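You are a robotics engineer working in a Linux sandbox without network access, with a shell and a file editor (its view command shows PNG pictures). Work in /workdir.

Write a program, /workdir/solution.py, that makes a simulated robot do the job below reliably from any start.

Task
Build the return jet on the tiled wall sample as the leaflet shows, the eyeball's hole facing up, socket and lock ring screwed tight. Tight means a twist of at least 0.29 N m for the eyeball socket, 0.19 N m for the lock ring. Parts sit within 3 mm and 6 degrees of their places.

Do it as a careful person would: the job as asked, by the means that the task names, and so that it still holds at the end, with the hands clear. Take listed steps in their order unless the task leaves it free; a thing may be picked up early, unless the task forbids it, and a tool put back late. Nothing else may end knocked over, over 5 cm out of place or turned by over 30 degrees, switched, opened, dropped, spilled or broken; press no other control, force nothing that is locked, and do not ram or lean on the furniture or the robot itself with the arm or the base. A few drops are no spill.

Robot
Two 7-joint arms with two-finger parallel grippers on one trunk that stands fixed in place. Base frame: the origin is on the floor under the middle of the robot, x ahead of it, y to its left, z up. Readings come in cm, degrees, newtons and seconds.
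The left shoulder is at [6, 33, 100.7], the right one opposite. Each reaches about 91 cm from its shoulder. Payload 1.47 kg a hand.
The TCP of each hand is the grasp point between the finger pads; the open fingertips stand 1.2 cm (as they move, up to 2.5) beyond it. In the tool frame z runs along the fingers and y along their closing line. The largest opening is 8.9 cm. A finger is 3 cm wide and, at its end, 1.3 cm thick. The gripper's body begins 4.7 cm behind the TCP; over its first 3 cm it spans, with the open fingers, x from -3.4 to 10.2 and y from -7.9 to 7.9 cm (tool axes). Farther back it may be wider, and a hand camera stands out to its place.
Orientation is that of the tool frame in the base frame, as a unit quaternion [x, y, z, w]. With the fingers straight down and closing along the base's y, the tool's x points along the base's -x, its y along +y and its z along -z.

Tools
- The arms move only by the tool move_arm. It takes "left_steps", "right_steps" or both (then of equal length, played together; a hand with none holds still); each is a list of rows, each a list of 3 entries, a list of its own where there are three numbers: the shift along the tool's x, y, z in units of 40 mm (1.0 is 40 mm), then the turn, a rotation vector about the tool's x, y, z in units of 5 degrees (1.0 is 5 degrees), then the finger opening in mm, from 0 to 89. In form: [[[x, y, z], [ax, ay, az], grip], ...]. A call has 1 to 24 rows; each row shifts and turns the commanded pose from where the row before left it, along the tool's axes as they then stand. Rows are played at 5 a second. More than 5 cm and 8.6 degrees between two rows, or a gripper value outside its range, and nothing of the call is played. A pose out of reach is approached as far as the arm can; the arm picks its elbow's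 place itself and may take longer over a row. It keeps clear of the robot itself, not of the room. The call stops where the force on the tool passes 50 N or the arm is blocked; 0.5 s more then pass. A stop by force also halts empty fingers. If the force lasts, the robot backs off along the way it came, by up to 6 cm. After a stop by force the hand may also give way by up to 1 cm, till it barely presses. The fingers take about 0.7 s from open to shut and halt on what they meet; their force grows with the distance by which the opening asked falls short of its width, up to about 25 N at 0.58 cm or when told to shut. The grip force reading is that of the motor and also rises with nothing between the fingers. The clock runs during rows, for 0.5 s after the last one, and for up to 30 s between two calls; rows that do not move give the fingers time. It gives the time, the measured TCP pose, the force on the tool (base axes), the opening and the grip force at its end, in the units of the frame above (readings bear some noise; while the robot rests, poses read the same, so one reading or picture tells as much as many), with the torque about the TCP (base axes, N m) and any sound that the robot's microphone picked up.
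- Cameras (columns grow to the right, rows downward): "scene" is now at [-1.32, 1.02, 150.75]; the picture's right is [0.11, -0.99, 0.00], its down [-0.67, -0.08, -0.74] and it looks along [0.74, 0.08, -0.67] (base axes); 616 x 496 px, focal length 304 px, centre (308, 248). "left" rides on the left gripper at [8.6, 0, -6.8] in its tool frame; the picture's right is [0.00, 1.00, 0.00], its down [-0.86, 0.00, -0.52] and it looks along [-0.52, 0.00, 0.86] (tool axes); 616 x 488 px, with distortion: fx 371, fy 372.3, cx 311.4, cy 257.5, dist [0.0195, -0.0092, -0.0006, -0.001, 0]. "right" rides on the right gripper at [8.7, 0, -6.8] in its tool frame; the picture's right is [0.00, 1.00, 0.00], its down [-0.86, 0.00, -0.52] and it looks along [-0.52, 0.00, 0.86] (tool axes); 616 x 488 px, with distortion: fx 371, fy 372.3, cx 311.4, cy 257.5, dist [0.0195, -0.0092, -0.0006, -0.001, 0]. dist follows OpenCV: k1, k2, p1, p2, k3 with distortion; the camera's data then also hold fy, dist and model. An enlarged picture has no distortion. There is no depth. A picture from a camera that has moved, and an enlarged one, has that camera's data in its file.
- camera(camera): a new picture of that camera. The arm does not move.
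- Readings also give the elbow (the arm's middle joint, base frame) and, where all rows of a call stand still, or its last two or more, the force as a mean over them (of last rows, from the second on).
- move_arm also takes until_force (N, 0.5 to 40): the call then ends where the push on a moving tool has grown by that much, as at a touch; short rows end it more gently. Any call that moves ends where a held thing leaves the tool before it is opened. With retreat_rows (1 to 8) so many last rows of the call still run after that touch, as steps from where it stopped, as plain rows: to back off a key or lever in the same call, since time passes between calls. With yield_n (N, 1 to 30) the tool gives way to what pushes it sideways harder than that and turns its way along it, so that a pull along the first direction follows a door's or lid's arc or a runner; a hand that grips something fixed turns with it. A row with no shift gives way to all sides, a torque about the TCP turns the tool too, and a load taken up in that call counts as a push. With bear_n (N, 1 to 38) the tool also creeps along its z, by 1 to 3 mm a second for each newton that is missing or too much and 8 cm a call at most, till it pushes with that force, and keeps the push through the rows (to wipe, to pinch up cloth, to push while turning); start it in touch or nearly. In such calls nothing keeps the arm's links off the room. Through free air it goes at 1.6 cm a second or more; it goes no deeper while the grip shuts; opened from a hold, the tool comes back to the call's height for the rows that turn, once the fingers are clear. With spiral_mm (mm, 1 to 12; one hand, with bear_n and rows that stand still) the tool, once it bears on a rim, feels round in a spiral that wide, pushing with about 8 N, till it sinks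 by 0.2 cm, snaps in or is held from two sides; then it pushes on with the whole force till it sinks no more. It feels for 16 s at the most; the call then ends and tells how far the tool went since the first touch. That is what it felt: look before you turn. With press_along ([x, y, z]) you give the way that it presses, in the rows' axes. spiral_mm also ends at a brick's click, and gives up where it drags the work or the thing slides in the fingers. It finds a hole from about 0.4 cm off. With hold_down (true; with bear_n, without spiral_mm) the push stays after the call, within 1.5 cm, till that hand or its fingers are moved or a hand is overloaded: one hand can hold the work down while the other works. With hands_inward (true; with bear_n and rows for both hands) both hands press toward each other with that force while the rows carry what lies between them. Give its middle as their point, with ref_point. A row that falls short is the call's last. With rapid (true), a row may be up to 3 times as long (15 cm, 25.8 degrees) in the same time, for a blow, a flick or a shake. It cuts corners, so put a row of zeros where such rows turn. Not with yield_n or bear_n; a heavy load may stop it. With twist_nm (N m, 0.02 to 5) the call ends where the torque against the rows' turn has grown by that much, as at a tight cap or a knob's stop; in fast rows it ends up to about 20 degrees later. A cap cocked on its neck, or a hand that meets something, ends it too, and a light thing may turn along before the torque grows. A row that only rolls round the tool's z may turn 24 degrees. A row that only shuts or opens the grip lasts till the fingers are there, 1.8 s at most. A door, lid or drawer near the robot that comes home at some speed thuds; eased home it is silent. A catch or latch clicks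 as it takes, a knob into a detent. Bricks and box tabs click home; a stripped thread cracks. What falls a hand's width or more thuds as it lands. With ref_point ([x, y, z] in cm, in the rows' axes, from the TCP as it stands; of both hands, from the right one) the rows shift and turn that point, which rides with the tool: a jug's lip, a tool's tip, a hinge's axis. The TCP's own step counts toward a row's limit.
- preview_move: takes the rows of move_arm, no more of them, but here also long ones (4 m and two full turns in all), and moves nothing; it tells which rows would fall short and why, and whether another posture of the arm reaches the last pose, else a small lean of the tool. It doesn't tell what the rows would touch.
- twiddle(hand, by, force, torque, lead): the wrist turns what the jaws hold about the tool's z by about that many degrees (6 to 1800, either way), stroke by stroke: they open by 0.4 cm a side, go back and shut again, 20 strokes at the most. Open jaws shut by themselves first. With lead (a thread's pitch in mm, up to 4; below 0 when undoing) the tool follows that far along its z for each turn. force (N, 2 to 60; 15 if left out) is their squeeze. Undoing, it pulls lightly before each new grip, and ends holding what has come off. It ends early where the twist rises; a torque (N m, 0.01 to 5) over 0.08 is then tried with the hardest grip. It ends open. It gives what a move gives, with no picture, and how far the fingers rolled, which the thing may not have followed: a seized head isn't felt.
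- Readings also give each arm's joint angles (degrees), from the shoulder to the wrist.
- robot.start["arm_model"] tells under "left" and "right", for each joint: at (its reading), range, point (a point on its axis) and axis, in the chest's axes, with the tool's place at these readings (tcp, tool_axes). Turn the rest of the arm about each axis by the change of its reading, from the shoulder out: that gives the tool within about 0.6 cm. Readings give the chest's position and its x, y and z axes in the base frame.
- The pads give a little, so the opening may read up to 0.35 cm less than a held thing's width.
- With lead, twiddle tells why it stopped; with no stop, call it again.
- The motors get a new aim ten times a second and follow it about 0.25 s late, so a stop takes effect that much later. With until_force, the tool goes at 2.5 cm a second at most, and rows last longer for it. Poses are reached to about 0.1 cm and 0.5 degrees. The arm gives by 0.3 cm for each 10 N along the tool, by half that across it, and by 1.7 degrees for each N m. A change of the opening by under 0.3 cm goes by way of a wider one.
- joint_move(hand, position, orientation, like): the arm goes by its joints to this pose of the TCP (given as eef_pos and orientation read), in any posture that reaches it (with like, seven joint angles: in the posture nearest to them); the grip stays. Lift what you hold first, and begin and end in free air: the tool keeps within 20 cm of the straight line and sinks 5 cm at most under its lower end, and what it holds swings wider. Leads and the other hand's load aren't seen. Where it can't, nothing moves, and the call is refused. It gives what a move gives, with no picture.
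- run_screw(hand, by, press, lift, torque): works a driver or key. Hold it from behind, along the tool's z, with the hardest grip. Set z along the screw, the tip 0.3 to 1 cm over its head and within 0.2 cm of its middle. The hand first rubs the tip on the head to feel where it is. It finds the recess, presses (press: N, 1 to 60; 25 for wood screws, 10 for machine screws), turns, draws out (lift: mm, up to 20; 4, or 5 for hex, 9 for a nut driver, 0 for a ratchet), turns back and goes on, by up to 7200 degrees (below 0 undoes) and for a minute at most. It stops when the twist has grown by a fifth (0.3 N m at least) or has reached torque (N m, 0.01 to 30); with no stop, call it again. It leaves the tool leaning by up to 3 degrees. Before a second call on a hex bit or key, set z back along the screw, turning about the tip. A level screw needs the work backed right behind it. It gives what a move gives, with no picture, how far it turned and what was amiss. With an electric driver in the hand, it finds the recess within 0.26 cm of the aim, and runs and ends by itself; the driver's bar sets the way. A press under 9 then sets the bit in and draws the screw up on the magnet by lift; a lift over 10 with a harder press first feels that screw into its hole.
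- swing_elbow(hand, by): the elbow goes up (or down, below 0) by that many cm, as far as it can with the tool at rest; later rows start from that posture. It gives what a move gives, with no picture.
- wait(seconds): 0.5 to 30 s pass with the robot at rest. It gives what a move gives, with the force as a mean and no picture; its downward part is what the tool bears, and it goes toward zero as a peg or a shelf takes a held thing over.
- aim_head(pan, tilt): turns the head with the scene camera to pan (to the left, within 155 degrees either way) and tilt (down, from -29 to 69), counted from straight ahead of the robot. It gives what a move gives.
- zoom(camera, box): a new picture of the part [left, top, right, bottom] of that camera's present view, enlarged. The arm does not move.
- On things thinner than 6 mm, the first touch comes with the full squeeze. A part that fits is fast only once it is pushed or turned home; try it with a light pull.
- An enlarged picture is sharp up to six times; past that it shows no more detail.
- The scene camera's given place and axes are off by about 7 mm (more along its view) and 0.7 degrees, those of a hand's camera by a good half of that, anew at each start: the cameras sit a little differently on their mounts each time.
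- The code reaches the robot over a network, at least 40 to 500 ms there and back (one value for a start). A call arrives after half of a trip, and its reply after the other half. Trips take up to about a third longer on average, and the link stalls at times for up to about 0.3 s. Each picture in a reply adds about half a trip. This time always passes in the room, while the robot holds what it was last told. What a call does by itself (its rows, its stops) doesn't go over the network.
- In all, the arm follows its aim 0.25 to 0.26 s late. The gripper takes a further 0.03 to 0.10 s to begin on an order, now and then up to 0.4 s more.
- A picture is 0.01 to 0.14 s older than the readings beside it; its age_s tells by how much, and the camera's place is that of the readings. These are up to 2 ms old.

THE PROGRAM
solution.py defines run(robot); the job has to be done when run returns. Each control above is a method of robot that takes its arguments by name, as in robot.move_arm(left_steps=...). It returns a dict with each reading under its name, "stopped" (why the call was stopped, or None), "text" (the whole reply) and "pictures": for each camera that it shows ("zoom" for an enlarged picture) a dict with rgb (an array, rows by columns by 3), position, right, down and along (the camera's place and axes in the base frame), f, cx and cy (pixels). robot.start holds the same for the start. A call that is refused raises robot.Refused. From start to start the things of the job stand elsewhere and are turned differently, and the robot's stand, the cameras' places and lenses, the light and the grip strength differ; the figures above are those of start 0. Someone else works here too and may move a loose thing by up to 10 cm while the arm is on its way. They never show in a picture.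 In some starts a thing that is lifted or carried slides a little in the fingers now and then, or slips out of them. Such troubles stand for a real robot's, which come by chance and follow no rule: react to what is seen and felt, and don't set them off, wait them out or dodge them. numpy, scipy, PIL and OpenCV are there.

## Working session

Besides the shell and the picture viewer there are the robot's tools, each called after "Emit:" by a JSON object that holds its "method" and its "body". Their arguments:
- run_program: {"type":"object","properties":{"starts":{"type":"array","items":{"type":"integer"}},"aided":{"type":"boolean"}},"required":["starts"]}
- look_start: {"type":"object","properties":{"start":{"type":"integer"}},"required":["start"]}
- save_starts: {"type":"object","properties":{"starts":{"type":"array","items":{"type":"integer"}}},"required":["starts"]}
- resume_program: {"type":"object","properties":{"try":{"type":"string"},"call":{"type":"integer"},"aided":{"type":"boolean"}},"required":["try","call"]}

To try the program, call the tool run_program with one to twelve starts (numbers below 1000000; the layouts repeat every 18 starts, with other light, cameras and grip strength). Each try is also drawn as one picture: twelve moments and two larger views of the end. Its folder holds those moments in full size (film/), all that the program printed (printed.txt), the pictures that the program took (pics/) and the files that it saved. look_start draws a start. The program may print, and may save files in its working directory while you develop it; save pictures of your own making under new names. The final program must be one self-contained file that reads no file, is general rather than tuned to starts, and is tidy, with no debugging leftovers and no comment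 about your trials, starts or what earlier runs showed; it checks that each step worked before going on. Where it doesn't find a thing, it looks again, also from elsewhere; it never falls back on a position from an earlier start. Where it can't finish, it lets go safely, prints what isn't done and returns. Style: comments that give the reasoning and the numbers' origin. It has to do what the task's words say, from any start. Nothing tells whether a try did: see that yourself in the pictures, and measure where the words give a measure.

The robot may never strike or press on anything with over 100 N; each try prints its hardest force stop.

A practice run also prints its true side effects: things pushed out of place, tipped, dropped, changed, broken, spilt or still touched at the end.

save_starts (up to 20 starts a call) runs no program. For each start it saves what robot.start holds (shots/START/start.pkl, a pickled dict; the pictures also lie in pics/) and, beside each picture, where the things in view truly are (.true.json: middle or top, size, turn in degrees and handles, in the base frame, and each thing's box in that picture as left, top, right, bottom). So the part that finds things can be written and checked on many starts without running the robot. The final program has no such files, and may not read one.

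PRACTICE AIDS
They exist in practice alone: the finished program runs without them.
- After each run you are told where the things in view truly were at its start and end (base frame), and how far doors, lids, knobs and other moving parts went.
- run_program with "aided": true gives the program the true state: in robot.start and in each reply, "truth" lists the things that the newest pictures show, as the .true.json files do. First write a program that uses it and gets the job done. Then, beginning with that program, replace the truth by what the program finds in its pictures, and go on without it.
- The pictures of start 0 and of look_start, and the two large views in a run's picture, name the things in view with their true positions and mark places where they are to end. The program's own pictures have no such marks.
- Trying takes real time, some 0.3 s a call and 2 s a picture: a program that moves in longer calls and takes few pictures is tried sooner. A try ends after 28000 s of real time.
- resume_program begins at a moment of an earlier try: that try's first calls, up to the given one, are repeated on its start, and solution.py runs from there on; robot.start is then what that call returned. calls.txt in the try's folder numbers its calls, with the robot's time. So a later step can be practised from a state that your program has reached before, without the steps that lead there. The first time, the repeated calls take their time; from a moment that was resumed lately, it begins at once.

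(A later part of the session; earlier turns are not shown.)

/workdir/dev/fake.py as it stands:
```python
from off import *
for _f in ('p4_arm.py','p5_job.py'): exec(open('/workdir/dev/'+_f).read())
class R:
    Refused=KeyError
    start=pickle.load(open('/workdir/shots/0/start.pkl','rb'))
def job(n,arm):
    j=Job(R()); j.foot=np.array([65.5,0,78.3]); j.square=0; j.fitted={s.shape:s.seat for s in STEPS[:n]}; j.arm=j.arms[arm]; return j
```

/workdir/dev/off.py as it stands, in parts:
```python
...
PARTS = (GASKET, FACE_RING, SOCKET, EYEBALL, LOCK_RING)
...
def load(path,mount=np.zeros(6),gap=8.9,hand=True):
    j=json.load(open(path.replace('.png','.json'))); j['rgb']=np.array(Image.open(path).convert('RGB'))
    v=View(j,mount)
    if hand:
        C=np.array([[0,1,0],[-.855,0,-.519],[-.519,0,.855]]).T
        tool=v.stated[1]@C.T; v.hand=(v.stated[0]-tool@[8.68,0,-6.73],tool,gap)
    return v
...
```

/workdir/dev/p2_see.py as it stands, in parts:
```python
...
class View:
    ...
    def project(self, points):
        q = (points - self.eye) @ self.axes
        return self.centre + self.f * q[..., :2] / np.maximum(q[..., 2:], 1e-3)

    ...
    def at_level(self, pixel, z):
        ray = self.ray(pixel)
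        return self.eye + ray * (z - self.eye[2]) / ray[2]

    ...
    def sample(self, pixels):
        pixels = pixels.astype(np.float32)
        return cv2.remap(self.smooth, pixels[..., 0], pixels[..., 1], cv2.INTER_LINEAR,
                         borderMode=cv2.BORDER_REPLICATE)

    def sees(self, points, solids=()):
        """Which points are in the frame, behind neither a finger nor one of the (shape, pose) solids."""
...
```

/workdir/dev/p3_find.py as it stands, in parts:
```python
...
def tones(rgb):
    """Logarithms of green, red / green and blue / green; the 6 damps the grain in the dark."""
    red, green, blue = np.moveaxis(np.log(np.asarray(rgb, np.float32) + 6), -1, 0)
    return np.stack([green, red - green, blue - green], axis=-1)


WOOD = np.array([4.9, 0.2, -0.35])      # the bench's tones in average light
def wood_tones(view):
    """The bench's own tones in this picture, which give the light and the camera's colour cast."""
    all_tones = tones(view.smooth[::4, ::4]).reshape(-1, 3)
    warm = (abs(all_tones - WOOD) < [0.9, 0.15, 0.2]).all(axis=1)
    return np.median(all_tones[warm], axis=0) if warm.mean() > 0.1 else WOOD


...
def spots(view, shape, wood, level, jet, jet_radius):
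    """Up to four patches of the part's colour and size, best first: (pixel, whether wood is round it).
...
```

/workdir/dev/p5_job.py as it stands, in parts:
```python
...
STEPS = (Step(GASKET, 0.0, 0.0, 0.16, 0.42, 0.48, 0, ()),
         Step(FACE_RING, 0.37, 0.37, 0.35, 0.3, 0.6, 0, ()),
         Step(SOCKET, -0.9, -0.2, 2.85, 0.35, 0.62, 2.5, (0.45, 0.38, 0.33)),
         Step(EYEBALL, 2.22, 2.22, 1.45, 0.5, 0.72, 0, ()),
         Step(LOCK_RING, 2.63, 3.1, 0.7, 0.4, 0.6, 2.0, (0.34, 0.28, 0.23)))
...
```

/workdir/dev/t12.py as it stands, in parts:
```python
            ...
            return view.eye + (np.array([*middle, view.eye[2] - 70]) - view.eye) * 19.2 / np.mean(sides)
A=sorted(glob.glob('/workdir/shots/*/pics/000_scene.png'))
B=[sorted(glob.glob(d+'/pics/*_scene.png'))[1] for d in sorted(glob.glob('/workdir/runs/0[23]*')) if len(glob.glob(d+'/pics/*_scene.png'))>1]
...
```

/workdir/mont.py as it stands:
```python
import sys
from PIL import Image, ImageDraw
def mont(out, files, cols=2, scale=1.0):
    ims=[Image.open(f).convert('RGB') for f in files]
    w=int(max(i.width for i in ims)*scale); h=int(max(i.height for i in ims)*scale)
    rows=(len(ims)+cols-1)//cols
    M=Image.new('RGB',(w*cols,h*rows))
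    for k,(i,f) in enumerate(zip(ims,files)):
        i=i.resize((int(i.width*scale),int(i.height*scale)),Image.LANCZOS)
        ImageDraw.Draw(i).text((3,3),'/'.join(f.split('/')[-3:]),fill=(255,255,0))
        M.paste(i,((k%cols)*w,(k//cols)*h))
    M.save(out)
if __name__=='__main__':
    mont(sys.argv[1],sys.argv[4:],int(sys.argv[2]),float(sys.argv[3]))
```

Emit:
{"method": "run_program", "body": {"starts": [84,85,86,87,88,89,90,91,92,93,94,95]}}

```text
start 84: the program ran to its end; ended at 555 s after 224 calls; force stops 0; side effects: none; picture: runs/052_start84/film.png
truly, at the start (base frame, cm): rubber gasket middle [60.3, 21.0, 75.9], turned -84.0 degrees; face ring middle [83.9, 23.1, 74.5], turned -100.0 degrees; jet eyeball middle [67.9, -17.3, 75.4], turned -56.0 degrees; eyeball socket middle [59.9, -21.2, 76.2], turned -78.0 degrees; lock ring middle [75.4, -23.6, 75.1], turned -80.0 degrees; gasket rest middle [60.3, 21.0, 74.8], turned -84.0 degrees; tiled wall sample middle [65.5, 0.0, 76.5], turned -90.0 degrees
truly, at the end (base frame, cm): rubber gasket middle [65.5, -0.1, 78.5], turned -100.0 degrees; face ring middle [65.5, 0.0, 79.2], turned -121.0 degrees; jet eyeball middle [65.5, 0.0, 81.9], turned -41.0 degrees; eyeball socket middle [65.5, 0.0, 79.6], turned 74.0 degrees; lock ring middle [65.5, 0.0, 82.0], turned 121.0 degrees; gasket rest middle [60.3, 21.0, 74.8], turned -84.0 degrees
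The rubber gasket is in place.
The face ring is in place.
The eyeball socket is in place and holds 0.45 N m.
The jet eyeball is in place.
The lock ring is in place and holds 0.34 N m.
The eyeball's hole faces up, 0.4 degrees off.

start 85: the program ran to its end; ended at 246 s after 168 calls; force stops 0; side effects: none; picture: runs/052_start85/film.png
truly, at the start (base frame, cm): rubber gasket middle [63.4, 20.0, 75.9], turned -94.0 degrees; face ring middle [75.8, 26.5, 74.5], turned -102.0 degrees; jet eyeball middle [70.1, -25.7, 75.4], turned -100.0 degrees; eyeball socket middle [54.0, -18.4, 76.2], turned -108.0 degrees; lock ring middle [80.2, -20.6, 75.1], turned -88.0 degrees; gasket rest middle [63.4, 20.0, 74.8], turned -94.0 degrees; tiled wall sample middle [65.5, 0.0, 76.5], turned -90.0 degrees
truly, at the end (base frame, cm): rubber gasket middle [63.4, 20.0, 75.9], turned -94.0 degrees; face ring middle [75.8, 26.5, 74.5], turned -102.0 degrees; jet eyeball middle [70.1, -25.7, 75.4], turned -100.0 degrees; eyeball socket middle [54.0, -18.4, 76.2], turned -108.0 degrees; lock ring middle [80.2, -20.6, 75.1], turned -88.0 degrees; gasket rest middle [63.4, 20.0, 74.8], turned -94.0 degrees
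Looking again: the rubber gasket is not where it was.
Looking again: the rubber gasket is not where it was.
Giving up: the rubber gasket is not to be seen.
Not done: the rubber gasket.
Not done: the face ring.
Not done: the eyeball socket.
Not done: the jet eyeball.
Not done: the lock ring.

start 86: the program ran to its end; ended at 567 s after 223 calls; force stops 0; side effects: none; picture: runs/052_start86/film.png
truly, at the start (base frame, cm): rubber gasket middle [59.5, 19.7, 75.9], turned -118.0 degrees; face ring middle [77.9, 17.3, 74.5], turned -99.0 degrees; jet eyeball middle [63.5, -17.4, 75.4], turned -72.0 degrees; eyeball socket middle [54.1, -17.5, 76.2], turned -87.0 degrees; lock ring middle [71.2, -27.4, 75.1], turned -100.0 degrees; gasket rest middle [59.5, 19.7, 74.8], turned -118.0 degrees; tiled wall sample middle [65.5, 0.0, 76.5], turned -90.0 degrees
truly, at the end (base frame, cm): rubber gasket middle [65.5, 0.0, 78.5], turned -126.0 degrees; face ring middle [65.5, 0.0, 79.2], turned -114.0 degrees; jet eyeball middle [65.5, -0.1, 81.9], turned -58.0 degrees; eyeball socket middle [65.5, -0.1, 79.6], turned 57.0 degrees; lock ring middle [65.5, -0.1, 82.0], turned -105.0 degrees; gasket rest middle [59.5, 19.7, 74.8], turned -118.0 degrees
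The rubber gasket is in place.
The face ring is in place.
The eyeball socket is in place and holds 0.45 N m.
The jet eyeball is in place.
The lock ring is in place and holds 0.34 N m.
The eyeball's hole faces up, 0.6 degrees off.

start 87: the program ran to its end; ended at 569 s after 266 calls; force stops 0; side effects: none; picture: runs/052_start87/film.png
truly, at the start (base frame, cm): rubber gasket middle [57.5, 19.3, 75.9], turned -92.0 degrees; face ring middle [76.8, 20.8, 74.5], turned -84.0 degrees; jet eyeball middle [67.0, -15.5, 75.4], turned -114.0 degrees; eyeball socket middle [56.8, -18.4, 76.2], turned -96.0 degrees; lock ring middle [73.6, -24.2, 75.1], turned -97.0 degrees; gasket rest middle [57.5, 19.3, 74.8], turned -92.0 degrees; tiled wall sample middle [65.5, 0.0, 76.5], turned -90.0 degrees
truly, at the end (base frame, cm): rubber gasket middle [65.4, -0.3, 78.5], turned -106.0 degrees; face ring middle [65.5, -0.1, 79.2], turned -102.0 degrees; jet eyeball middle [65.4, -0.1, 81.9], turned -104.0 degrees; eyeball socket middle [65.4, -0.1, 79.6], turned 54.0 degrees; lock ring middle [65.4, -0.1, 82.0], turned 176.0 degrees; gasket rest middle [57.5, 19.4, 74.8], turned -92.0 degrees
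Looking again: the fingers close to 0.01 cm on the rubber gasket.
The rubber gasket is in place.
The face ring is in place.
The eyeball socket is in place and holds 0.45 N m.
The jet eyeball is in place.
The lock ring is in place and holds 0.34 N m.
The eyeball's hole faces up, 0.4 degrees off.

start 88: the program ran to its end; ended at 584 s after 238 calls; force stops 0; side effects: none; picture: runs/052_start88/film.png
truly, at the start (base frame, cm): rubber gasket middle [60.6, 21.2, 75.9], turned -100.0 degrees; face ring middle [75.6, 27.7, 74.5], turned -85.0 degrees; jet eyeball middle [68.6, -17.7, 75.4], turned -114.0 degrees; eyeball socket middle [57.9, -17.6, 76.2], turned -100.0 degrees; lock ring middle [73.6, -25.8, 75.1], turned -83.0 degrees; gasket rest middle [60.6, 21.2, 74.8], turned -100.0 degrees; tiled wall sample middle [65.5, 0.0, 76.5], turned -90.0 degrees
truly, at the end (base frame, cm): rubber gasket middle [65.3, -0.1, 78.5], turned -116.0 degrees; face ring middle [65.3, 0.0, 79.2], turned -110.0 degrees; jet eyeball middle [65.4, -0.1, 81.9], turned -100.0 degrees; eyeball socket middle [65.4, -0.1, 79.6], turned 45.0 degrees; lock ring middle [65.4, -0.1, 82.0], turned 11.0 degrees; gasket rest middle [60.6, 21.2, 74.8], turned -100.0 degrees
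The rubber gasket is in place.
The face ring is in place.
The eyeball socket is in place and holds 0.38 N m.
The jet eyeball is in place.
The lock ring is in place and holds 0.34 N m.
The eyeball's hole faces up, 2.0 degrees off.

start 89: the program ran to its end; ended at 825 s after 341 calls; force stops 0; side effects: none; picture: runs/052_start89/film.png
truly, at the start (base frame, cm): rubber gasket middle [61.4, 23.4, 75.9], turned -95.0 degrees; face ring middle [74.7, 21.4, 74.5], turned -110.0 degrees; jet eyeball middle [67.3, -17.4, 75.4], turned -107.0 degrees; eyeball socket middle [53.7, -21.9, 76.2], turned -96.0 degrees; lock ring middle [71.4, -28.2, 75.1], turned -106.0 degrees; gasket rest middle [61.4, 23.4, 74.8], turned -95.0 degrees; tiled wall sample middle [65.5, 0.0, 76.5], turned -90.0 degrees
truly, at the end (base frame, cm): rubber gasket middle [65.4, 0.1, 78.5], turned -113.0 degrees; face ring middle [65.4, 0.0, 79.2], turned -128.0 degrees; jet eyeball middle [65.5, 0.0, 81.9], turned -96.0 degrees; eyeball socket middle [65.5, 0.0, 79.6], turned 55.0 degrees; lock ring middle [65.5, 0.0, 82.0], turned -107.0 degrees; gasket rest middle [61.5, 23.4, 74.8], turned -95.0 degrees
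Looking again: the rubber gasket is not where it was.
Looking again: the rubber gasket is not where it was.
Looking again: the rubber gasket is not where it was.
Looking again: the rubber gasket is not where it was.
Looking again: a move stopped in row 5 (right hand): the arm was blocked (forearm on something outside).
Looking again: a move stopped in row 2 (right hand): the arm was blocked (forearm on something outside).
Looking again: a move stopped in row 2 (right hand): the arm was blocked (forearm on something outside).
Looking again: a move stopped in row 2 (right hand): the arm was blocked (forearm on something outside).
Looking again: a move stopped in row 2 (right hand): the arm was blocked (forearm on something outside).
Looking again: a move stopped in row 4 (right hand): the arm was blocked.
Looking again: a move stopped in row 2 (right hand): the arm was blocked (forearm on something outside).
The rubber gasket is in place.
The face ring is in place.
The eyeball socket is in place and holds 0.45 N m.
The jet eyeball is in place.
The lock ring is in place and holds 0.34 N m.
The eyeball's hole faces up, 1.1 degrees off.

start 90: the program ran to its end; ended at 567 s after 261 calls; force stops 0; side effects: none; picture: runs/052_start90/film.png
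truly, at the start (base frame, cm): rubber gasket middle [61.4, 23.7, 75.9], turned -72.0 degrees; face ring middle [82.7, 23.5, 74.5], turned -96.0 degrees; jet eyeball middle [66.1, -15.9, 75.4], turned -114.0 degrees; eyeball socket middle [62.7, -24.5, 76.2], turned -103.0 degrees; lock ring middle [74.3, -15.3, 75.1], turned -94.0 degrees; gasket rest middle [61.4, 23.7, 74.8], turned -72.0 degrees; tiled wall sample middle [65.5, 0.0, 76.5], turned -90.0 degrees
truly, at the end (base frame, cm): rubber gasket middle [65.4, 0.1, 78.5], turned -90.0 degrees; face ring middle [65.4, -0.2, 79.2], turned -116.0 degrees; jet eyeball middle [65.4, 0.0, 81.9], turned -106.0 degrees; eyeball socket middle [65.4, 0.0, 79.6], turned 50.0 degrees; lock ring middle [65.4, 0.0, 82.0], turned 120.0 degrees; gasket rest middle [61.4, 23.7, 74.8], turned -72.0 degrees
The rubber gasket is in place.
Looking again: the face ring is not where it was.
Looking again: a move stopped in row 2 (left hand): the held thing left the tool.
The face ring is in place.
The eyeball socket is in place and holds 0.45 N m.
The jet eyeball is in place.
The lock ring is in place and holds 0.34 N m.
The eyeball's hole faces up, 1.6 degrees off.

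start 91: the program ran to its end; ended at 585 s after 265 calls; force stops 0; side effects: none; picture: runs/052_start91/film.png
truly, at the start (base frame, cm): rubber gasket middle [62.1, 22.7, 75.9], turned -83.0 degrees; face ring middle [81.8, 17.8, 74.5], turned -95.0 degrees; jet eyeball middle [66.4, -16.9, 75.4], turned -62.0 degrees; eyeball socket middle [58.3, -20.9, 76.2], turned -89.0 degrees; lock ring middle [77.2, -24.7, 75.1], turned -90.0 degrees; scaled impeller middle [57.0, 82.0, 77.5], turned -90.0 degrees; tiled wall sample middle [65.5, 0.0, 76.5], turned -90.0 degrees; scrap tray middle [70.5, 78.0, 75.7], turned -90.0 degrees
truly, at the end (base frame, cm): rubber gasket middle [65.6, 0.0, 78.5], turned -110.0 degrees; face ring middle [65.5, -0.1, 79.2], turned -112.0 degrees; jet eyeball middle [65.5, 0.0, 81.9], turned -45.0 degrees; eyeball socket middle [65.5, 0.0, 79.6], turned 67.0 degrees; lock ring middle [65.5, 0.0, 82.0], turned -87.0 degrees; gasket rest middle [62.1, 22.7, 74.8], turned -83.0 degrees
The rubber gasket is in place.
The face ring is in place.
Looking again: the eyeball socket is not where it was.
The eyeball socket is in place and holds 0.45 N m.
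The jet eyeball is in place.
The lock ring is in place and holds 0.34 N m.
The eyeball's hole faces up, 0.2 degrees off.

start 92: the program ran to its end; ended at 567 s after 257 calls; force stops 0; side effects: none; picture: runs/052_start92/film.png
truly, at the start (base frame, cm): rubber gasket middle [58.7, 25.7, 75.9], turned -96.0 degrees; face ring middle [73.8, 25.9, 74.5], turned -121.0 degrees; jet eyeball middle [70.1, -22.0, 75.4], turned -99.0 degrees; eyeball socket middle [61.9, -23.1, 76.2], turned -113.0 degrees; lock ring middle [81.6, -22.0, 75.1], turned -84.0 degrees; gasket rest middle [58.7, 25.7, 74.8], turned -96.0 degrees; tiled wall sample middle [65.5, 0.0, 76.5], turned -90.0 degrees
truly, at the end (base frame, cm): rubber gasket middle [65.5, -0.1, 78.5], turned -113.0 degrees; face ring middle [65.5, 0.1, 79.2], turned -148.0 degrees; jet eyeball middle [65.5, 0.0, 81.9], turned -95.0 degrees; eyeball socket middle [65.5, 0.0, 79.6], turned 40.0 degrees; lock ring middle [65.5, 0.0, 82.0], turned -83.0 degrees; gasket rest middle [58.7, 25.7, 74.8], turned -96.0 degrees
The rubber gasket is in place.
The face ring is in place.
The eyeball socket is in place and holds 0.45 N m.
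The jet eyeball is in place.
The lock ring is in place and holds 0.34 N m.
The eyeball's hole faces up, 1.0 degrees off.

start 93: the program ran to its end; ended at 576 s after 260 calls; force stops 0; side effects: none; picture: runs/052_start93/film.png
truly, at the start (base frame, cm): rubber gasket middle [63.0, 27.0, 75.9], turned -94.0 degrees; face ring middle [80.1, 22.4, 74.5], turned -71.0 degrees; jet eyeball middle [69.1, -16.7, 75.4], turned -60.0 degrees; eyeball socket middle [56.5, -20.4, 76.2], turned -113.0 degrees; lock ring middle [68.4, -27.9, 75.1], turned -69.0 degrees; tiled wall sample middle [65.5, 0.0, 76.5], turned -90.0 degrees; gasket rest middle [63.0, 27.0, 74.8], turned -94.0 degrees
truly, at the end (base frame, cm): rubber gasket middle [65.4, -0.1, 78.5], turned -116.0 degrees; face ring middle [65.5, -0.1, 79.2], turned -98.0 degrees; jet eyeball middle [65.5, -0.1, 81.9], turned -50.0 degrees; eyeball socket middle [65.5, -0.1, 79.6], turned 40.0 degrees; lock ring middle [65.5, -0.1, 82.0], turned -113.0 degrees; gasket rest middle [63.0, 27.0, 74.8], turned -94.0 degrees
The rubber gasket is in place.
Looking again: the face ring is not where it was.
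The face ring is in place.
The eyeball socket is in place and holds 0.45 N m.
The jet eyeball is in place.
The lock ring is in place and holds 0.34 N m.
The eyeball's hole faces up, 0.4 degrees off.

start 94: the program ran to its end; ended at 705 s after 333 calls; force stops 0; side effects: none; picture: runs/052_start94/film.png
truly, at the start (base frame, cm): rubber gasket middle [62.6, 25.8, 75.9], turned -92.0 degrees; face ring middle [75.6, 23.6, 74.5], turned -96.0 degrees; jet eyeball middle [72.7, -18.3, 75.4], turned -77.0 degrees; eyeball socket middle [60.4, -18.3, 76.2], turned -127.0 degrees; lock ring middle [89.8, -14.6, 75.1], turned -92.0 degrees; gasket rest middle [62.6, 25.8, 74.8], turned -92.0 degrees; tiled wall sample middle [65.5, 0.0, 76.5], turned -90.0 degrees
truly, at the end (base frame, cm): rubber gasket middle [65.4, 0.0, 78.5], turned -113.0 degrees; face ring middle [65.4, 0.1, 79.2], turned -113.0 degrees; jet eyeball middle [65.5, 0.0, 81.9], turned -59.0 degrees; eyeball socket middle [65.5, 0.0, 79.6], turned 166.0 degrees; lock ring middle [65.5, 0.0, 82.0], turned -105.0 degrees; gasket rest middle [62.6, 25.9, 74.8], turned -92.0 degrees
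The rubber gasket is in place.
The face ring is in place.
Looking again: a move stopped in row 1 (right hand): the force on the tool changed by as much as was asked.
The face ring is in place.
The eyeball socket is in place and holds 0.45 N m.
The jet eyeball is in place.
The lock ring is in place and holds 0.34 N m.
The eyeball's hole faces up, 0.1 degrees off.

start 95: the program ran to its end; ended at 620 s after 271 calls; force stops 0; side effects: none; picture: runs/052_start95/film.png
truly, at the start (base frame, cm): rubber gasket middle [59.5, 25.6, 75.9], turned -87.0 degrees; face ring middle [77.1, 24.9, 74.5], turned -67.0 degrees; jet eyeball middle [67.1, -20.2, 75.4], turned -124.0 degrees; eyeball socket middle [57.8, -18.0, 76.2], turned -120.0 degrees; lock ring middle [79.0, -25.3, 75.1], turned -100.0 degrees; scaled impeller middle [57.0, 82.0, 77.5], turned -90.0 degrees; tiled wall sample middle [65.5, 0.0, 76.5], turned -90.0 degrees; scrap tray middle [70.5, 78.0, 75.7], turned -90.0 degrees
truly, at the end (base frame, cm): rubber gasket middle [65.4, -0.2, 78.5], turned -107.0 degrees; face ring middle [65.3, -0.2, 79.2], turned -82.0 degrees; jet eyeball middle [65.4, -0.1, 81.9], turned -112.0 degrees; eyeball socket middle [65.4, -0.1, 79.6], turned 23.0 degrees; lock ring middle [65.4, -0.1, 82.0], turned -105.0 degrees; gasket rest middle [59.6, 25.7, 74.8], turned -87.0 degrees
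The rubber gasket is in place.
Looking again: a move stopped in row 6 (left hand): the held thing left the tool.
The rubber gasket is in place.
The face ring is in place.
The eyeball socket is in place and holds 0.45 N m.
The jet eyeball is in place.
The lock ring is in place and holds 0.34 N m.
The eyeball's hole faces up, 0.6 degrees off.
```

```bash
cd /workdir; ls runs/052_start85/pics/*zoom.png | wc -l; F=$(ls runs/052_start85/pics/*zoom.png | sed -n '14,25p'); python3 mont.py /tmp/m1.png 4 0.62 $F; F=$(ls runs/052_start89/pics/*zoom.png | sed -n '14,33p'); python3 mont.py /tmp/m2.png 5 0.5 $F
```

```text
56
```

View /tmp/m1.png

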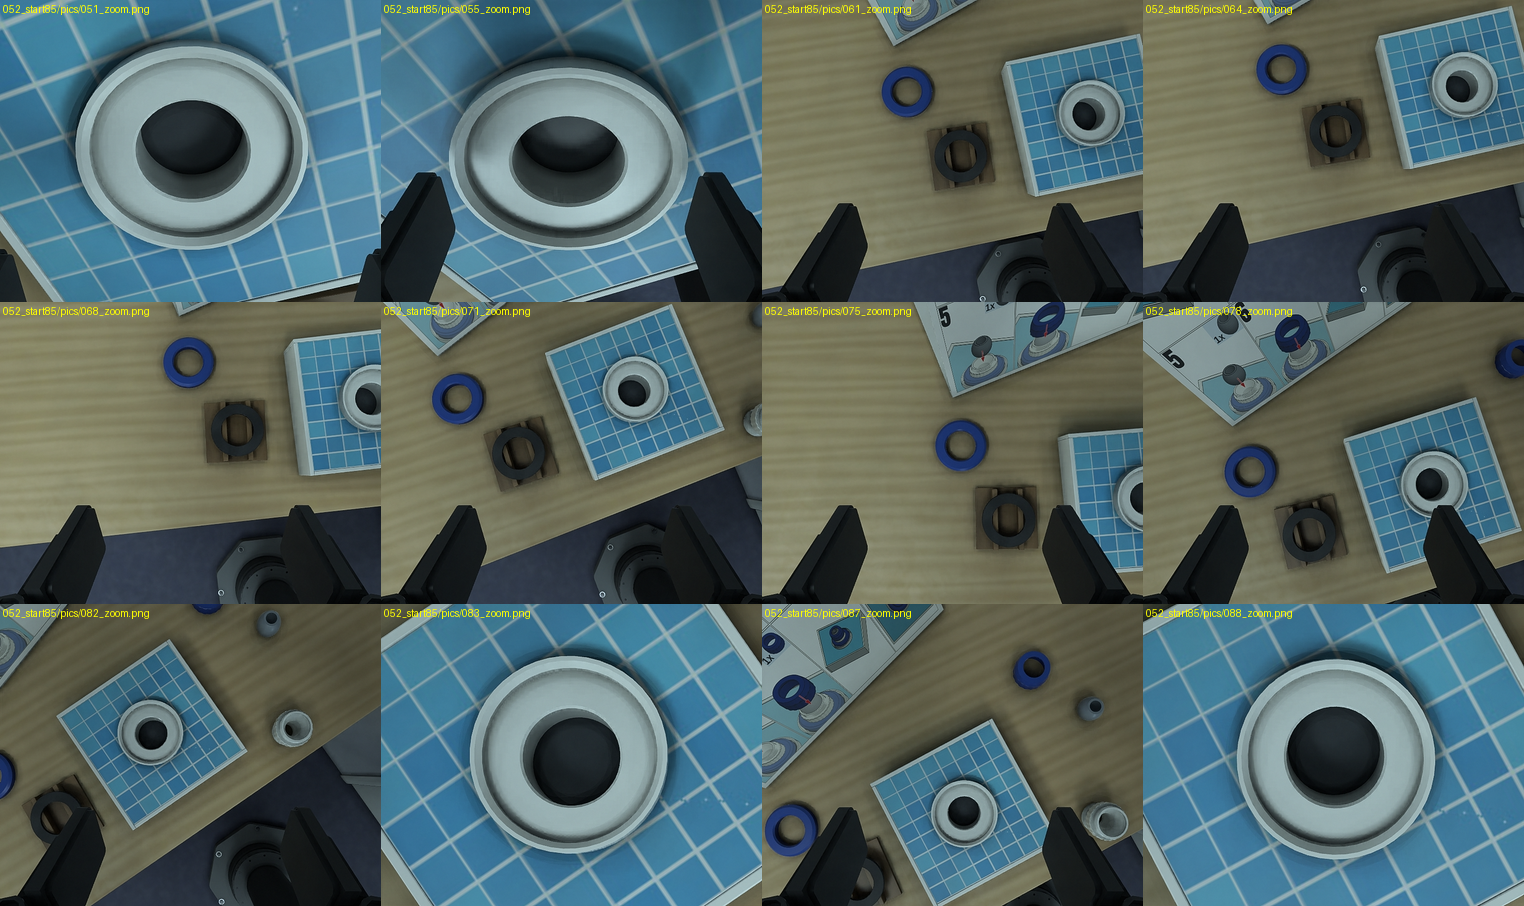

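View /tmp/m2.png

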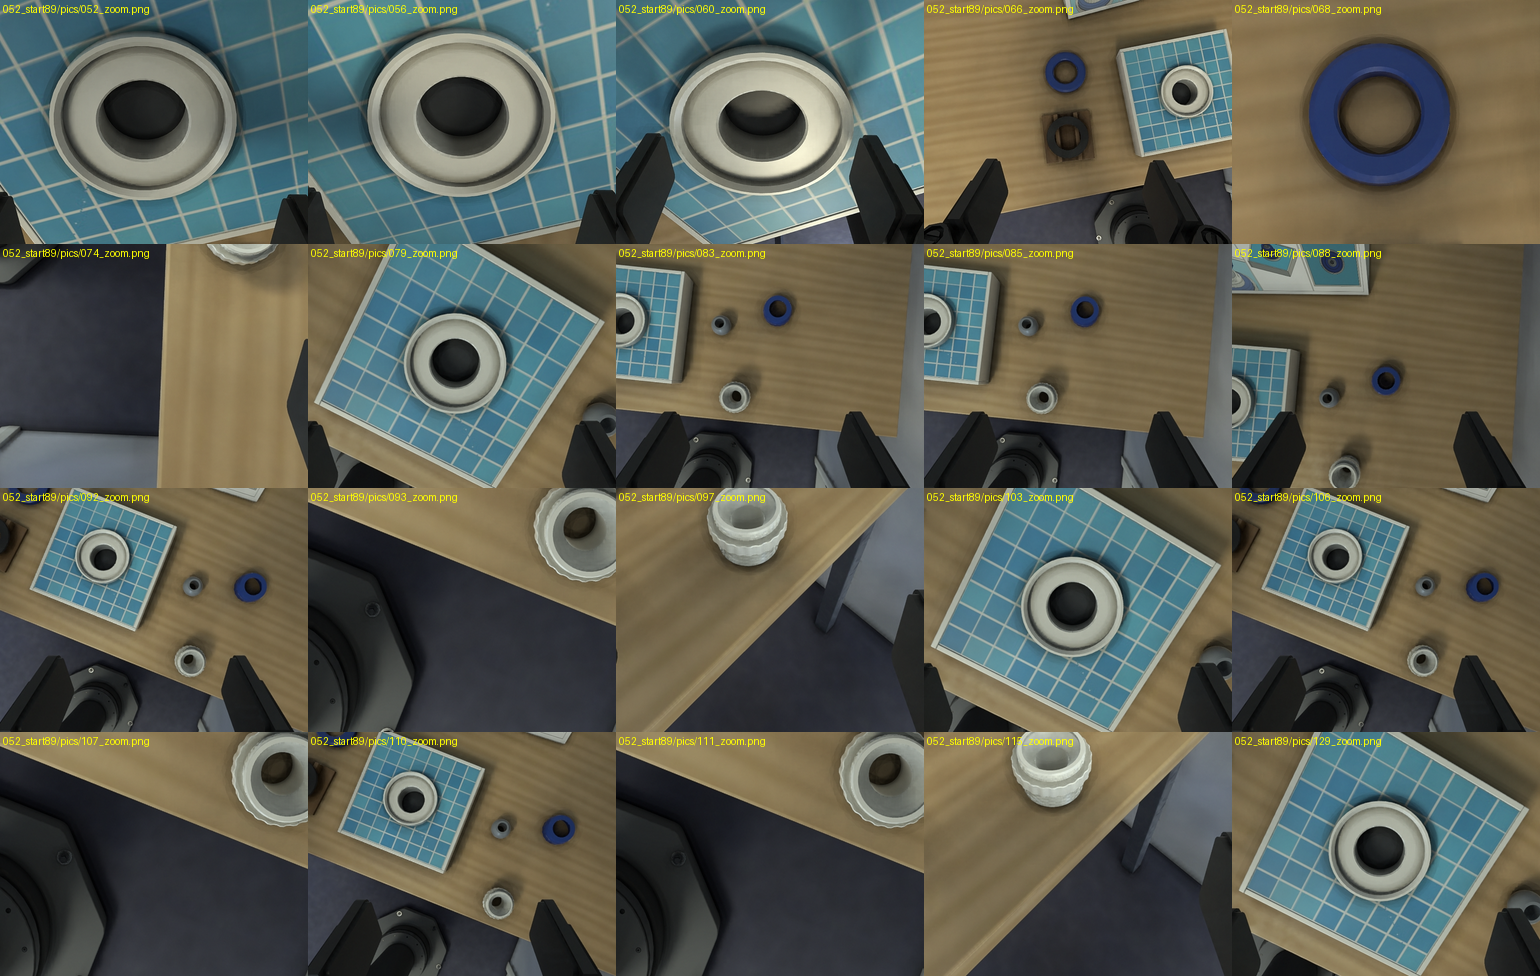

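```bash
cd /workdir/dev; cat > t19.py <<'E'
from fake import *
for f in ['052_start85/pics/061','052_start85/pics/068','052_start85/pics/082','052_start89/pics/066','052_start89/pics/083','052_start89/pics/092']:
    v=load('/workdir/runs/%s_zoom.png'%f)
    T=tones(v.smooth[::4,::4]).reshape(-1,3)
    warm=(abs(T-WOOD)<[0.9,0.15,0.2]).all(axis=1)
    w=wood_tones(v)
    foot=np.array([65.5,0,78.3])
    px=v.project(np.array([[70,35,74.],[70,-35,74],[70,13,74]])); print(f,'warm',warm.mean().round(2),w, 'rough wood', np.median(T[T[:,2]<-0.1],axis=0))
    for s in STEPS[:2]:
        print('   ',s.shape.name,[(v.at_level(p,74.5)[:2].round(0).tolist(),bool(o)) for p,o in spots(v,s.shape,w,74.3,foot,2.6)])
E
python3 t19.py; ls ../shots | wc -l; ls ../shots/1001 ../shots/1001/pics
```

```text
052_start85/pics/061 warm 0.01 [ 4.9   0.2  -0.35] rough wood [ 4.773  0.013 -0.243]
    rubber gasket [([62.0, 22.0], False)]
    face ring [([76.0, 26.0], False), ([44.0, 38.0], False), ([47.0, -2.0], False), ([45.0, 24.0], False)]
052_start85/pics/068 warm 0.01 [ 4.9   0.2  -0.35] rough wood [ 4.872  0.012 -0.244]
    rubber gasket []
    face ring [([76.0, 26.0], False), ([45.0, 3.0], False), ([45.0, 26.0], False), ([45.0, 40.0], False)]
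052_start85/pics/082 warm 0.0 [ 4.9   0.2  -0.35] rough wood [ 4.519  0.022 -0.246]
    rubber gasket [([65.0, 20.0], False)]
    face ring [([46.0, -10.0], False), ([38.0, -18.0], False), ([45.0, 7.0], False), ([46.0, -18.0], False)]
052_start89/pics/066 warm 0.57 [ 4.796  0.16  -0.35 ] rough wood [ 4.789  0.159 -0.348]
    rubber gasket [([62.0, 24.0], True), ([45.0, 25.0], False), ([46.0, -2.0], False), ([45.0, 13.0], False)]
    face ring [([75.0, 21.0], True)]
052_start89/pics/083 warm 0.55 [ 4.679  0.131 -0.322] rough wood [ 4.675  0.131 -0.321]
    rubber gasket [([45.0, -34.0], False), ([45.0, -26.0], False), ([44.0, -18.0], False)]
    face ring [([73.0, -27.0], True)]
052_start89/pics/092 warm 0.5 [ 4.684  0.13  -0.322] rough wood [ 4.68   0.129 -0.321]
    rubber gasket [([45.0, -25.0], False), ([39.0, -10.0], False), ([45.0, -16.0], False)]
    face ring [([72.0, -27.0], True)]
78
../shots/1001:
pics
start.pkl

../shots/1001/pics:
000_left.json
000_left.png
000_left.true.json
000_right.json
000_right.png
000_right.true.json
000_scene.json
000_scene.png
000_scene.true.json
```

```bash
cd /workdir; F=$(ls runs/052_start89/pics/*zoom.png | sed -n '1,13p'); python3 mont.py /tmp/m1.png 5 0.5 $F;  F=$(ls runs/052_start89/pics/*zoom.png | sed -n '34,53p'); python3 mont.py /tmp/m2.png 5 0.5 $F
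```

```text
(no output)
```

View /tmp/m1.png

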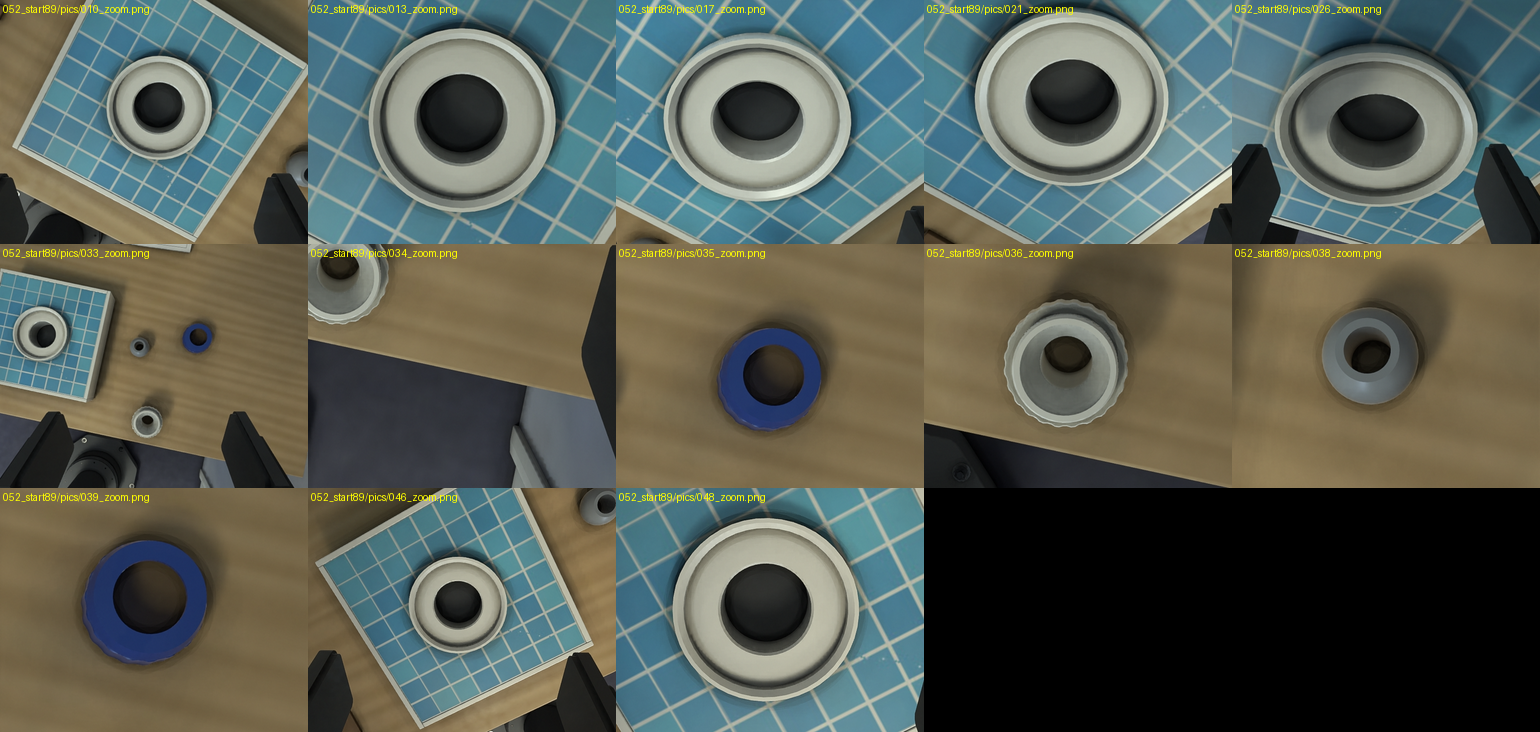

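Emit:
{"method": "save_starts", "body": {"starts": [85,89,2001,2002,2003,2004,2005,2006,2007,2008,2009,2010,2011,2012,2013,2014,2015,2016,2017,2018]}}

```text
shots/85: start.pkl, pics/000_scene.true.json, pics/000_right.true.json, pics/000_left.true.json
shots/89: start.pkl, pics/000_scene.true.json, pics/000_right.true.json, pics/000_left.true.json
shots/2001: start.pkl, pics/000_scene.true.json, pics/000_right.true.json, pics/000_left.true.json
shots/2002: start.pkl, pics/000_scene.true.json, pics/000_right.true.json, pics/000_left.true.json
shots/2003: start.pkl, pics/000_scene.true.json, pics/000_right.true.json, pics/000_left.true.json
shots/2004: start.pkl, pics/000_scene.true.json, pics/000_right.true.json, pics/000_left.true.json
shots/2005: start.pkl, pics/000_scene.true.json, pics/000_right.true.json, pics/000_left.true.json
shots/2006: start.pkl, pics/000_scene.true.json, pics/000_right.true.json, pics/000_left.true.json
shots/2007: start.pkl, pics/000_scene.true.json, pics/000_right.true.json, pics/000_left.true.json
shots/2008: start.pkl, pics/000_scene.true.json, pics/000_right.true.json, pics/000_left.true.json
shots/2009: start.pkl, pics/000_scene.true.json, pics/000_right.true.json, pics/000_left.true.json
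shots/2010: start.pkl, pics/000_scene.true.json, pics/000_right.true.json, pics/000_left.true.json
shots/2011: start.pkl, pics/000_scene.true.json, pics/000_right.true.json, pics/000_left.true.json
shots/2012: start.pkl, pics/000_scene.true.json, pics/000_right.true.json, pics/000_left.true.json
shots/2013: start.pkl, pics/000_scene.true.json, pics/000_right.true.json, pics/000_left.true.json
shots/2014: start.pkl, pics/000_scene.true.json, pics/000_right.true.json, pics/000_left.true.json
shots/2015: start.pkl, pics/000_scene.true.json, pics/000_right.true.json, pics/000_left.true.json
shots/2016: start.pkl, pics/000_scene.true.json, pics/000_right.true.json, pics/000_left.true.json
shots/2017: start.pkl, pics/000_scene.true.json, pics/000_right.true.json, pics/000_left.true.json
shots/2018: start.pkl, pics/000_scene.true.json, pics/000_right.true.json, pics/000_left.true.json
```

```bash
cd /workdir; python3 mont.py /tmp/m1.png 3 0.7 shots/85/pics/000_{scene,left,right}.png runs/052_start85/pics/00[1-9]_scene.png runs/052_start89/pics/00[1-9]_scene.png shots/89/pics/000_right.png; ls runs | wc -l; ls runs/*/pics/*scene.png | wc -l; df -h /workdir | tail -1
```

```text
159
104
/dev/vda        252G  3.0G   79G   4% /
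```

View /tmp/m1.png

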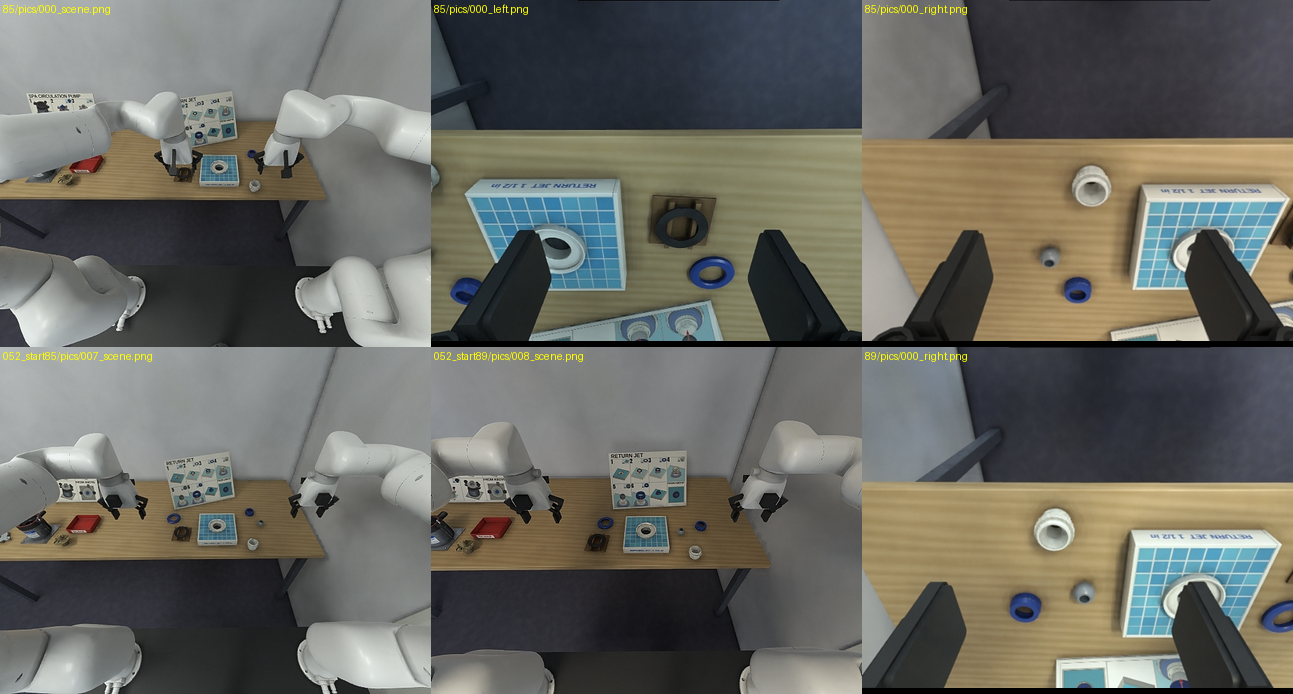

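Emit:
{"method": "save_starts", "body": {"starts": [2019,2020,2021,2022,2023,2024,2025,2026,2027,2028,2029,2030,2031,2032,2033,2034,2035,2036,2037,2038]}}

```text
shots/2019: start.pkl, pics/000_scene.true.json, pics/000_right.true.json, pics/000_left.true.json
shots/2020: start.pkl, pics/000_scene.true.json, pics/000_right.true.json, pics/000_left.true.json
shots/2021: start.pkl, pics/000_scene.true.json, pics/000_right.true.json, pics/000_left.true.json
shots/2022: start.pkl, pics/000_scene.true.json, pics/000_right.true.json, pics/000_left.true.json
shots/2023: start.pkl, pics/000_scene.true.json, pics/000_right.true.json, pics/000_left.true.json
shots/2024: start.pkl, pics/000_scene.true.json, pics/000_right.true.json, pics/000_left.true.json
shots/2025: start.pkl, pics/000_scene.true.json, pics/000_right.true.json, pics/000_left.true.json
shots/2026: start.pkl, pics/000_scene.true.json, pics/000_right.true.json, pics/000_left.true.json
shots/2027: start.pkl, pics/000_scene.true.json, pics/000_right.true.json, pics/000_left.true.json
shots/2028: start.pkl, pics/000_scene.true.json, pics/000_right.true.json, pics/000_left.true.json
shots/2029: start.pkl, pics/000_scene.true.json, pics/000_right.true.json, pics/000_left.true.json
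shots/2030: start.pkl, pics/000_scene.true.json, pics/000_right.true.json, pics/000_left.true.json
shots/2031: start.pkl, pics/000_scene.true.json, pics/000_right.true.json, pics/000_left.true.json
shots/2032: start.pkl, pics/000_scene.true.json, pics/000_right.true.json, pics/000_left.true.json
shots/2033: start.pkl, pics/000_scene.true.json, pics/000_right.true.json, pics/000_left.true.json
shots/2034: start.pkl, pics/000_scene.true.json, pics/000_right.true.json, pics/000_left.true.json
shots/2035: start.pkl, pics/000_scene.true.json, pics/000_right.true.json, pics/000_left.true.json
shots/2036: start.pkl, pics/000_scene.true.json, pics/000_right.true.json, pics/000_left.true.json
shots/2037: start.pkl, pics/000_scene.true.json, pics/000_right.true.json, pics/000_left.true.json
shots/2038: start.pkl, pics/000_scene.true.json, pics/000_right.true.json, pics/000_left.true.json
```

Emit:
{"method": "save_starts", "body": {"starts": [2039,2040,2041,2042,2043,2044,2045,2046,2047,2048,2049,2050,2051,2052,2053,2054,2055,2056,2057,2058]}}

```text
shots/2039: start.pkl, pics/000_scene.true.json, pics/000_right.true.json, pics/000_left.true.json
shots/2040: start.pkl, pics/000_scene.true.json, pics/000_right.true.json, pics/000_left.true.json
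shots/2041: start.pkl, pics/000_scene.true.json, pics/000_right.true.json, pics/000_left.true.json
shots/2042: start.pkl, pics/000_scene.true.json, pics/000_right.true.json, pics/000_left.true.json
shots/2043: start.pkl, pics/000_scene.true.json, pics/000_right.true.json, pics/000_left.true.json
shots/2044: start.pkl, pics/000_scene.true.json, pics/000_right.true.json, pics/000_left.true.json
shots/2045: start.pkl, pics/000_scene.true.json, pics/000_right.true.json, pics/000_left.true.json
shots/2046: start.pkl, pics/000_scene.true.json, pics/000_right.true.json, pics/000_left.true.json
shots/2047: start.pkl, pics/000_scene.true.json, pics/000_right.true.json, pics/000_left.true.json
shots/2048: start.pkl, pics/000_scene.true.json, pics/000_right.true.json, pics/000_left.true.json
shots/2049: start.pkl, pics/000_scene.true.json, pics/000_right.true.json, pics/000_left.true.json
shots/2050: start.pkl, pics/000_scene.true.json, pics/000_right.true.json, pics/000_left.true.json
shots/2051: start.pkl, pics/000_scene.true.json, pics/000_right.true.json, pics/000_left.true.json
shots/2052: start.pkl, pics/000_scene.true.json, pics/000_right.true.json, pics/000_left.true.json
shots/2053: start.pkl, pics/000_scene.true.json, pics/000_right.true.json, pics/000_left.true.json
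shots/2054: start.pkl, pics/000_scene.true.json, pics/000_right.true.json, pics/000_left.true.json
shots/2055: start.pkl, pics/000_scene.true.json, pics/000_right.true.json, pics/000_left.true.json
shots/2056: start.pkl, pics/000_scene.true.json, pics/000_right.true.json, pics/000_left.true.json
shots/2057: start.pkl, pics/000_scene.true.json, pics/000_right.true.json, pics/000_left.true.json
shots/2058: start.pkl, pics/000_scene.true.json, pics/000_right.true.json, pics/000_left.true.json
```

Emit:
{"method": "save_starts", "body": {"starts": [2059,2060,2061,2062,2063,2064,2065,2066,2067,2068,2069,2070,2071,2072,2073,2074,2075,2076,2077,2078]}}

```text
shots/2059: start.pkl, pics/000_scene.true.json, pics/000_right.true.json, pics/000_left.true.json
shots/2060: start.pkl, pics/000_scene.true.json, pics/000_right.true.json, pics/000_left.true.json
shots/2061: start.pkl, pics/000_scene.true.json, pics/000_right.true.json, pics/000_left.true.json
shots/2062: start.pkl, pics/000_scene.true.json, pics/000_right.true.json, pics/000_left.true.json
shots/2063: start.pkl, pics/000_scene.true.json, pics/000_right.true.json, pics/000_left.true.json
shots/2064: start.pkl, pics/000_scene.true.json, pics/000_right.true.json, pics/000_left.true.json
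shots/2065: start.pkl, pics/000_scene.true.json, pics/000_right.true.json, pics/000_left.true.json
shots/2066: start.pkl, pics/000_scene.true.json, pics/000_right.true.json, pics/000_left.true.json
shots/2067: start.pkl, pics/000_scene.true.json, pics/000_right.true.json, pics/000_left.true.json
shots/2068: start.pkl, pics/000_scene.true.json, pics/000_right.true.json, pics/000_left.true.json
shots/2069: start.pkl, pics/000_scene.true.json, pics/000_right.true.json, pics/000_left.true.json
shots/2070: start.pkl, pics/000_scene.true.json, pics/000_right.true.json, pics/000_left.true.json
shots/2071: start.pkl, pics/000_scene.true.json, pics/000_right.true.json, pics/000_left.true.json
shots/2072: start.pkl, pics/000_scene.true.json, pics/000_right.true.json, pics/000_left.true.json
shots/2073: start.pkl, pics/000_scene.true.json, pics/000_right.true.json, pics/000_left.true.json
shots/2074: start.pkl, pics/000_scene.true.json, pics/000_right.true.json, pics/000_left.true.json
shots/2075: start.pkl, pics/000_scene.true.json, pics/000_right.true.json, pics/000_left.true.json
shots/2076: start.pkl, pics/000_scene.true.json, pics/000_right.true.json, pics/000_left.true.json
shots/2077: start.pkl, pics/000_scene.true.json, pics/000_right.true.json, pics/000_left.true.json
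shots/2078: start.pkl, pics/000_scene.true.json, pics/000_right.true.json, pics/000_left.true.json
```

```bash
cd /workdir/dev; python3 -c "
import json;print(json.dumps(json.load(open('../shots/85/pics/000_left.true.json')))[:900]); print(open('../shots/85/pics/000_left.json').read())"
```

```text
{"time_s": 0.0, "things": [{"name": "rubber gasket", "centre": [63.4, 20.0, 75.9], "size": [8.4, 8.4, 0.4], "yaw": -94.0, "tilt": 0, "foot_top_z": [75.7, 76.1], "box": [321, 296, 396, 355]}, {"name": "face ring", "centre": [75.8, 26.5, 74.5], "size": [8.4, 8.4, 1.1], "yaw": -102.0, "tilt": 0, "foot_top_z": [74.0, 75.1], "box": [369, 367, 434, 414]}, {"name": "jet eyeball", "centre": [70.1, -25.7, 75.4], "size": [3.8, 3.8, 2.9], "yaw": -100.0, "tilt": 0, "foot_top_z": [74.0, 76.9], "box": [-14, 351, 1, 381]}, {"name": "eyeball socket", "centre": [54.0, -18.4, 76.2], "size": [5.7, 5.7, 4.4], "yaw": -108.0, "tilt": 0, "foot_top_z": [74.0, 78.4], "box": [-14, 228, 12, 286]}, {"name": "lock ring", "centre": [80.2, -20.6, 75.1], "size": [5.8, 5.8, 2.2], "yaw": -88.0, "tilt": 0, "foot_top_z": [74.0, 76.2], "box": [27, 397, 73, 437]}, {"name": "gasket rest", "centre": [63.4, 20.0, 74.8], "size":
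{"position": [35.15, 14.85, 107.49], "right": [0.0008, 1.0, 0.0005], "down": [0.8559, -0.0009, 0.5172], "along": [0.5172, 0.0, -0.8559], "f": 371.0, "cx": 311.4, "cy": 257.5, "fy": 372.3, "dist": [0.0195, -0.0092, -0.0006, -0.001, 0], "model": "radial", "age_s": 0.025}
```

```bash
cd /workdir/dev; cat > t20.py <<'E'
from fake import *
import os
N={p.name:p for p in PARTS}
out=[]
for d in sorted(glob.glob('/workdir/shots/*')):
    for cam in ('left','right','scene'):
        f=d+'/pics/000_%s.png'%cam
        if not os.path.exists(f): continue
        v=load(f,hand=cam!='scene'); TH=json.load(open(f.replace('.png','.true.json')))['things']
        X,Y=np.meshgrid(np.arange(51,85,1.),np.arange(-45,45,1.)); P=np.c_[X.ravel(),Y.ravel(),74+0*X.ravel()]
        P=P[v.sees(P)]; px=v.project(P); ok=np.ones(len(P),bool)
        for t in TH:
            l,u,r,b=t['box']; ok&=~((px[:,0]>l-8)&(px[:,0]<r+8)&(px[:,1]>u-8)&(px[:,1]<b+8))
        if ok.sum()<100: continue
        T=tones(v.sample(px[ok][None])[0]); w=T[:,1]-T[:,2]; T=T[w>np.percentile(w,90)-0.15]
        out.append((d.split('/')[-1],cam,np.median(T,axis=0)))
pickle.dump(out,open('woods.pkl','wb'))
for cam in ('left','right','scene'):
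    A=np.array([o[2] for o in out if o[1]==cam]); print(cam,len(A),'mean',A.mean(0),'sd',A.std(0),'min',A.min(0),'max',A.max(0),'corr',np.corrcoef(A[:,1],A[:,2])[0,1].round(2))
A=np.array([o[2] for o in out]); print('outside window',(abs(A-WOOD)>[0.9,0.15,0.2]).any(1).sum(),len(A))
E
python3 t20.py
```

```text
Traceback (most recent call last):
  File "/workdir/dev/t20.py", line 13, in <module>
    l,u,r,b=t['box']; ok&=~((px[:,0]>l-8)&(px[:,0]<r+8)&(px[:,1]>u-8)&(px[:,1]<b+8))
            ~^^^^^^^
KeyError: 'box'
```

```bash
cd /workdir/dev; sed -i "s/        for t in TH:/        for t in [t for t in TH if t.get('box')]:/" t20.py; python3 t20.py
```

```text
left 158 mean [ 5.028  0.178 -0.329] sd [0.109 0.035 0.036] min [ 4.706  0.012 -0.414] max [ 5.307  0.271 -0.216] corr -0.71
right 158 mean [ 4.98   0.176 -0.328] sd [0.104 0.031 0.034] min [ 4.715  0.068 -0.431] max [ 5.289  0.266 -0.231] corr -0.61
scene 158 mean [ 4.708  0.191 -0.333] sd [0.117 0.03  0.035] min [ 4.408  0.113 -0.454] max [ 5.023  0.273 -0.241] corr -0.64
outside window 2 474
```

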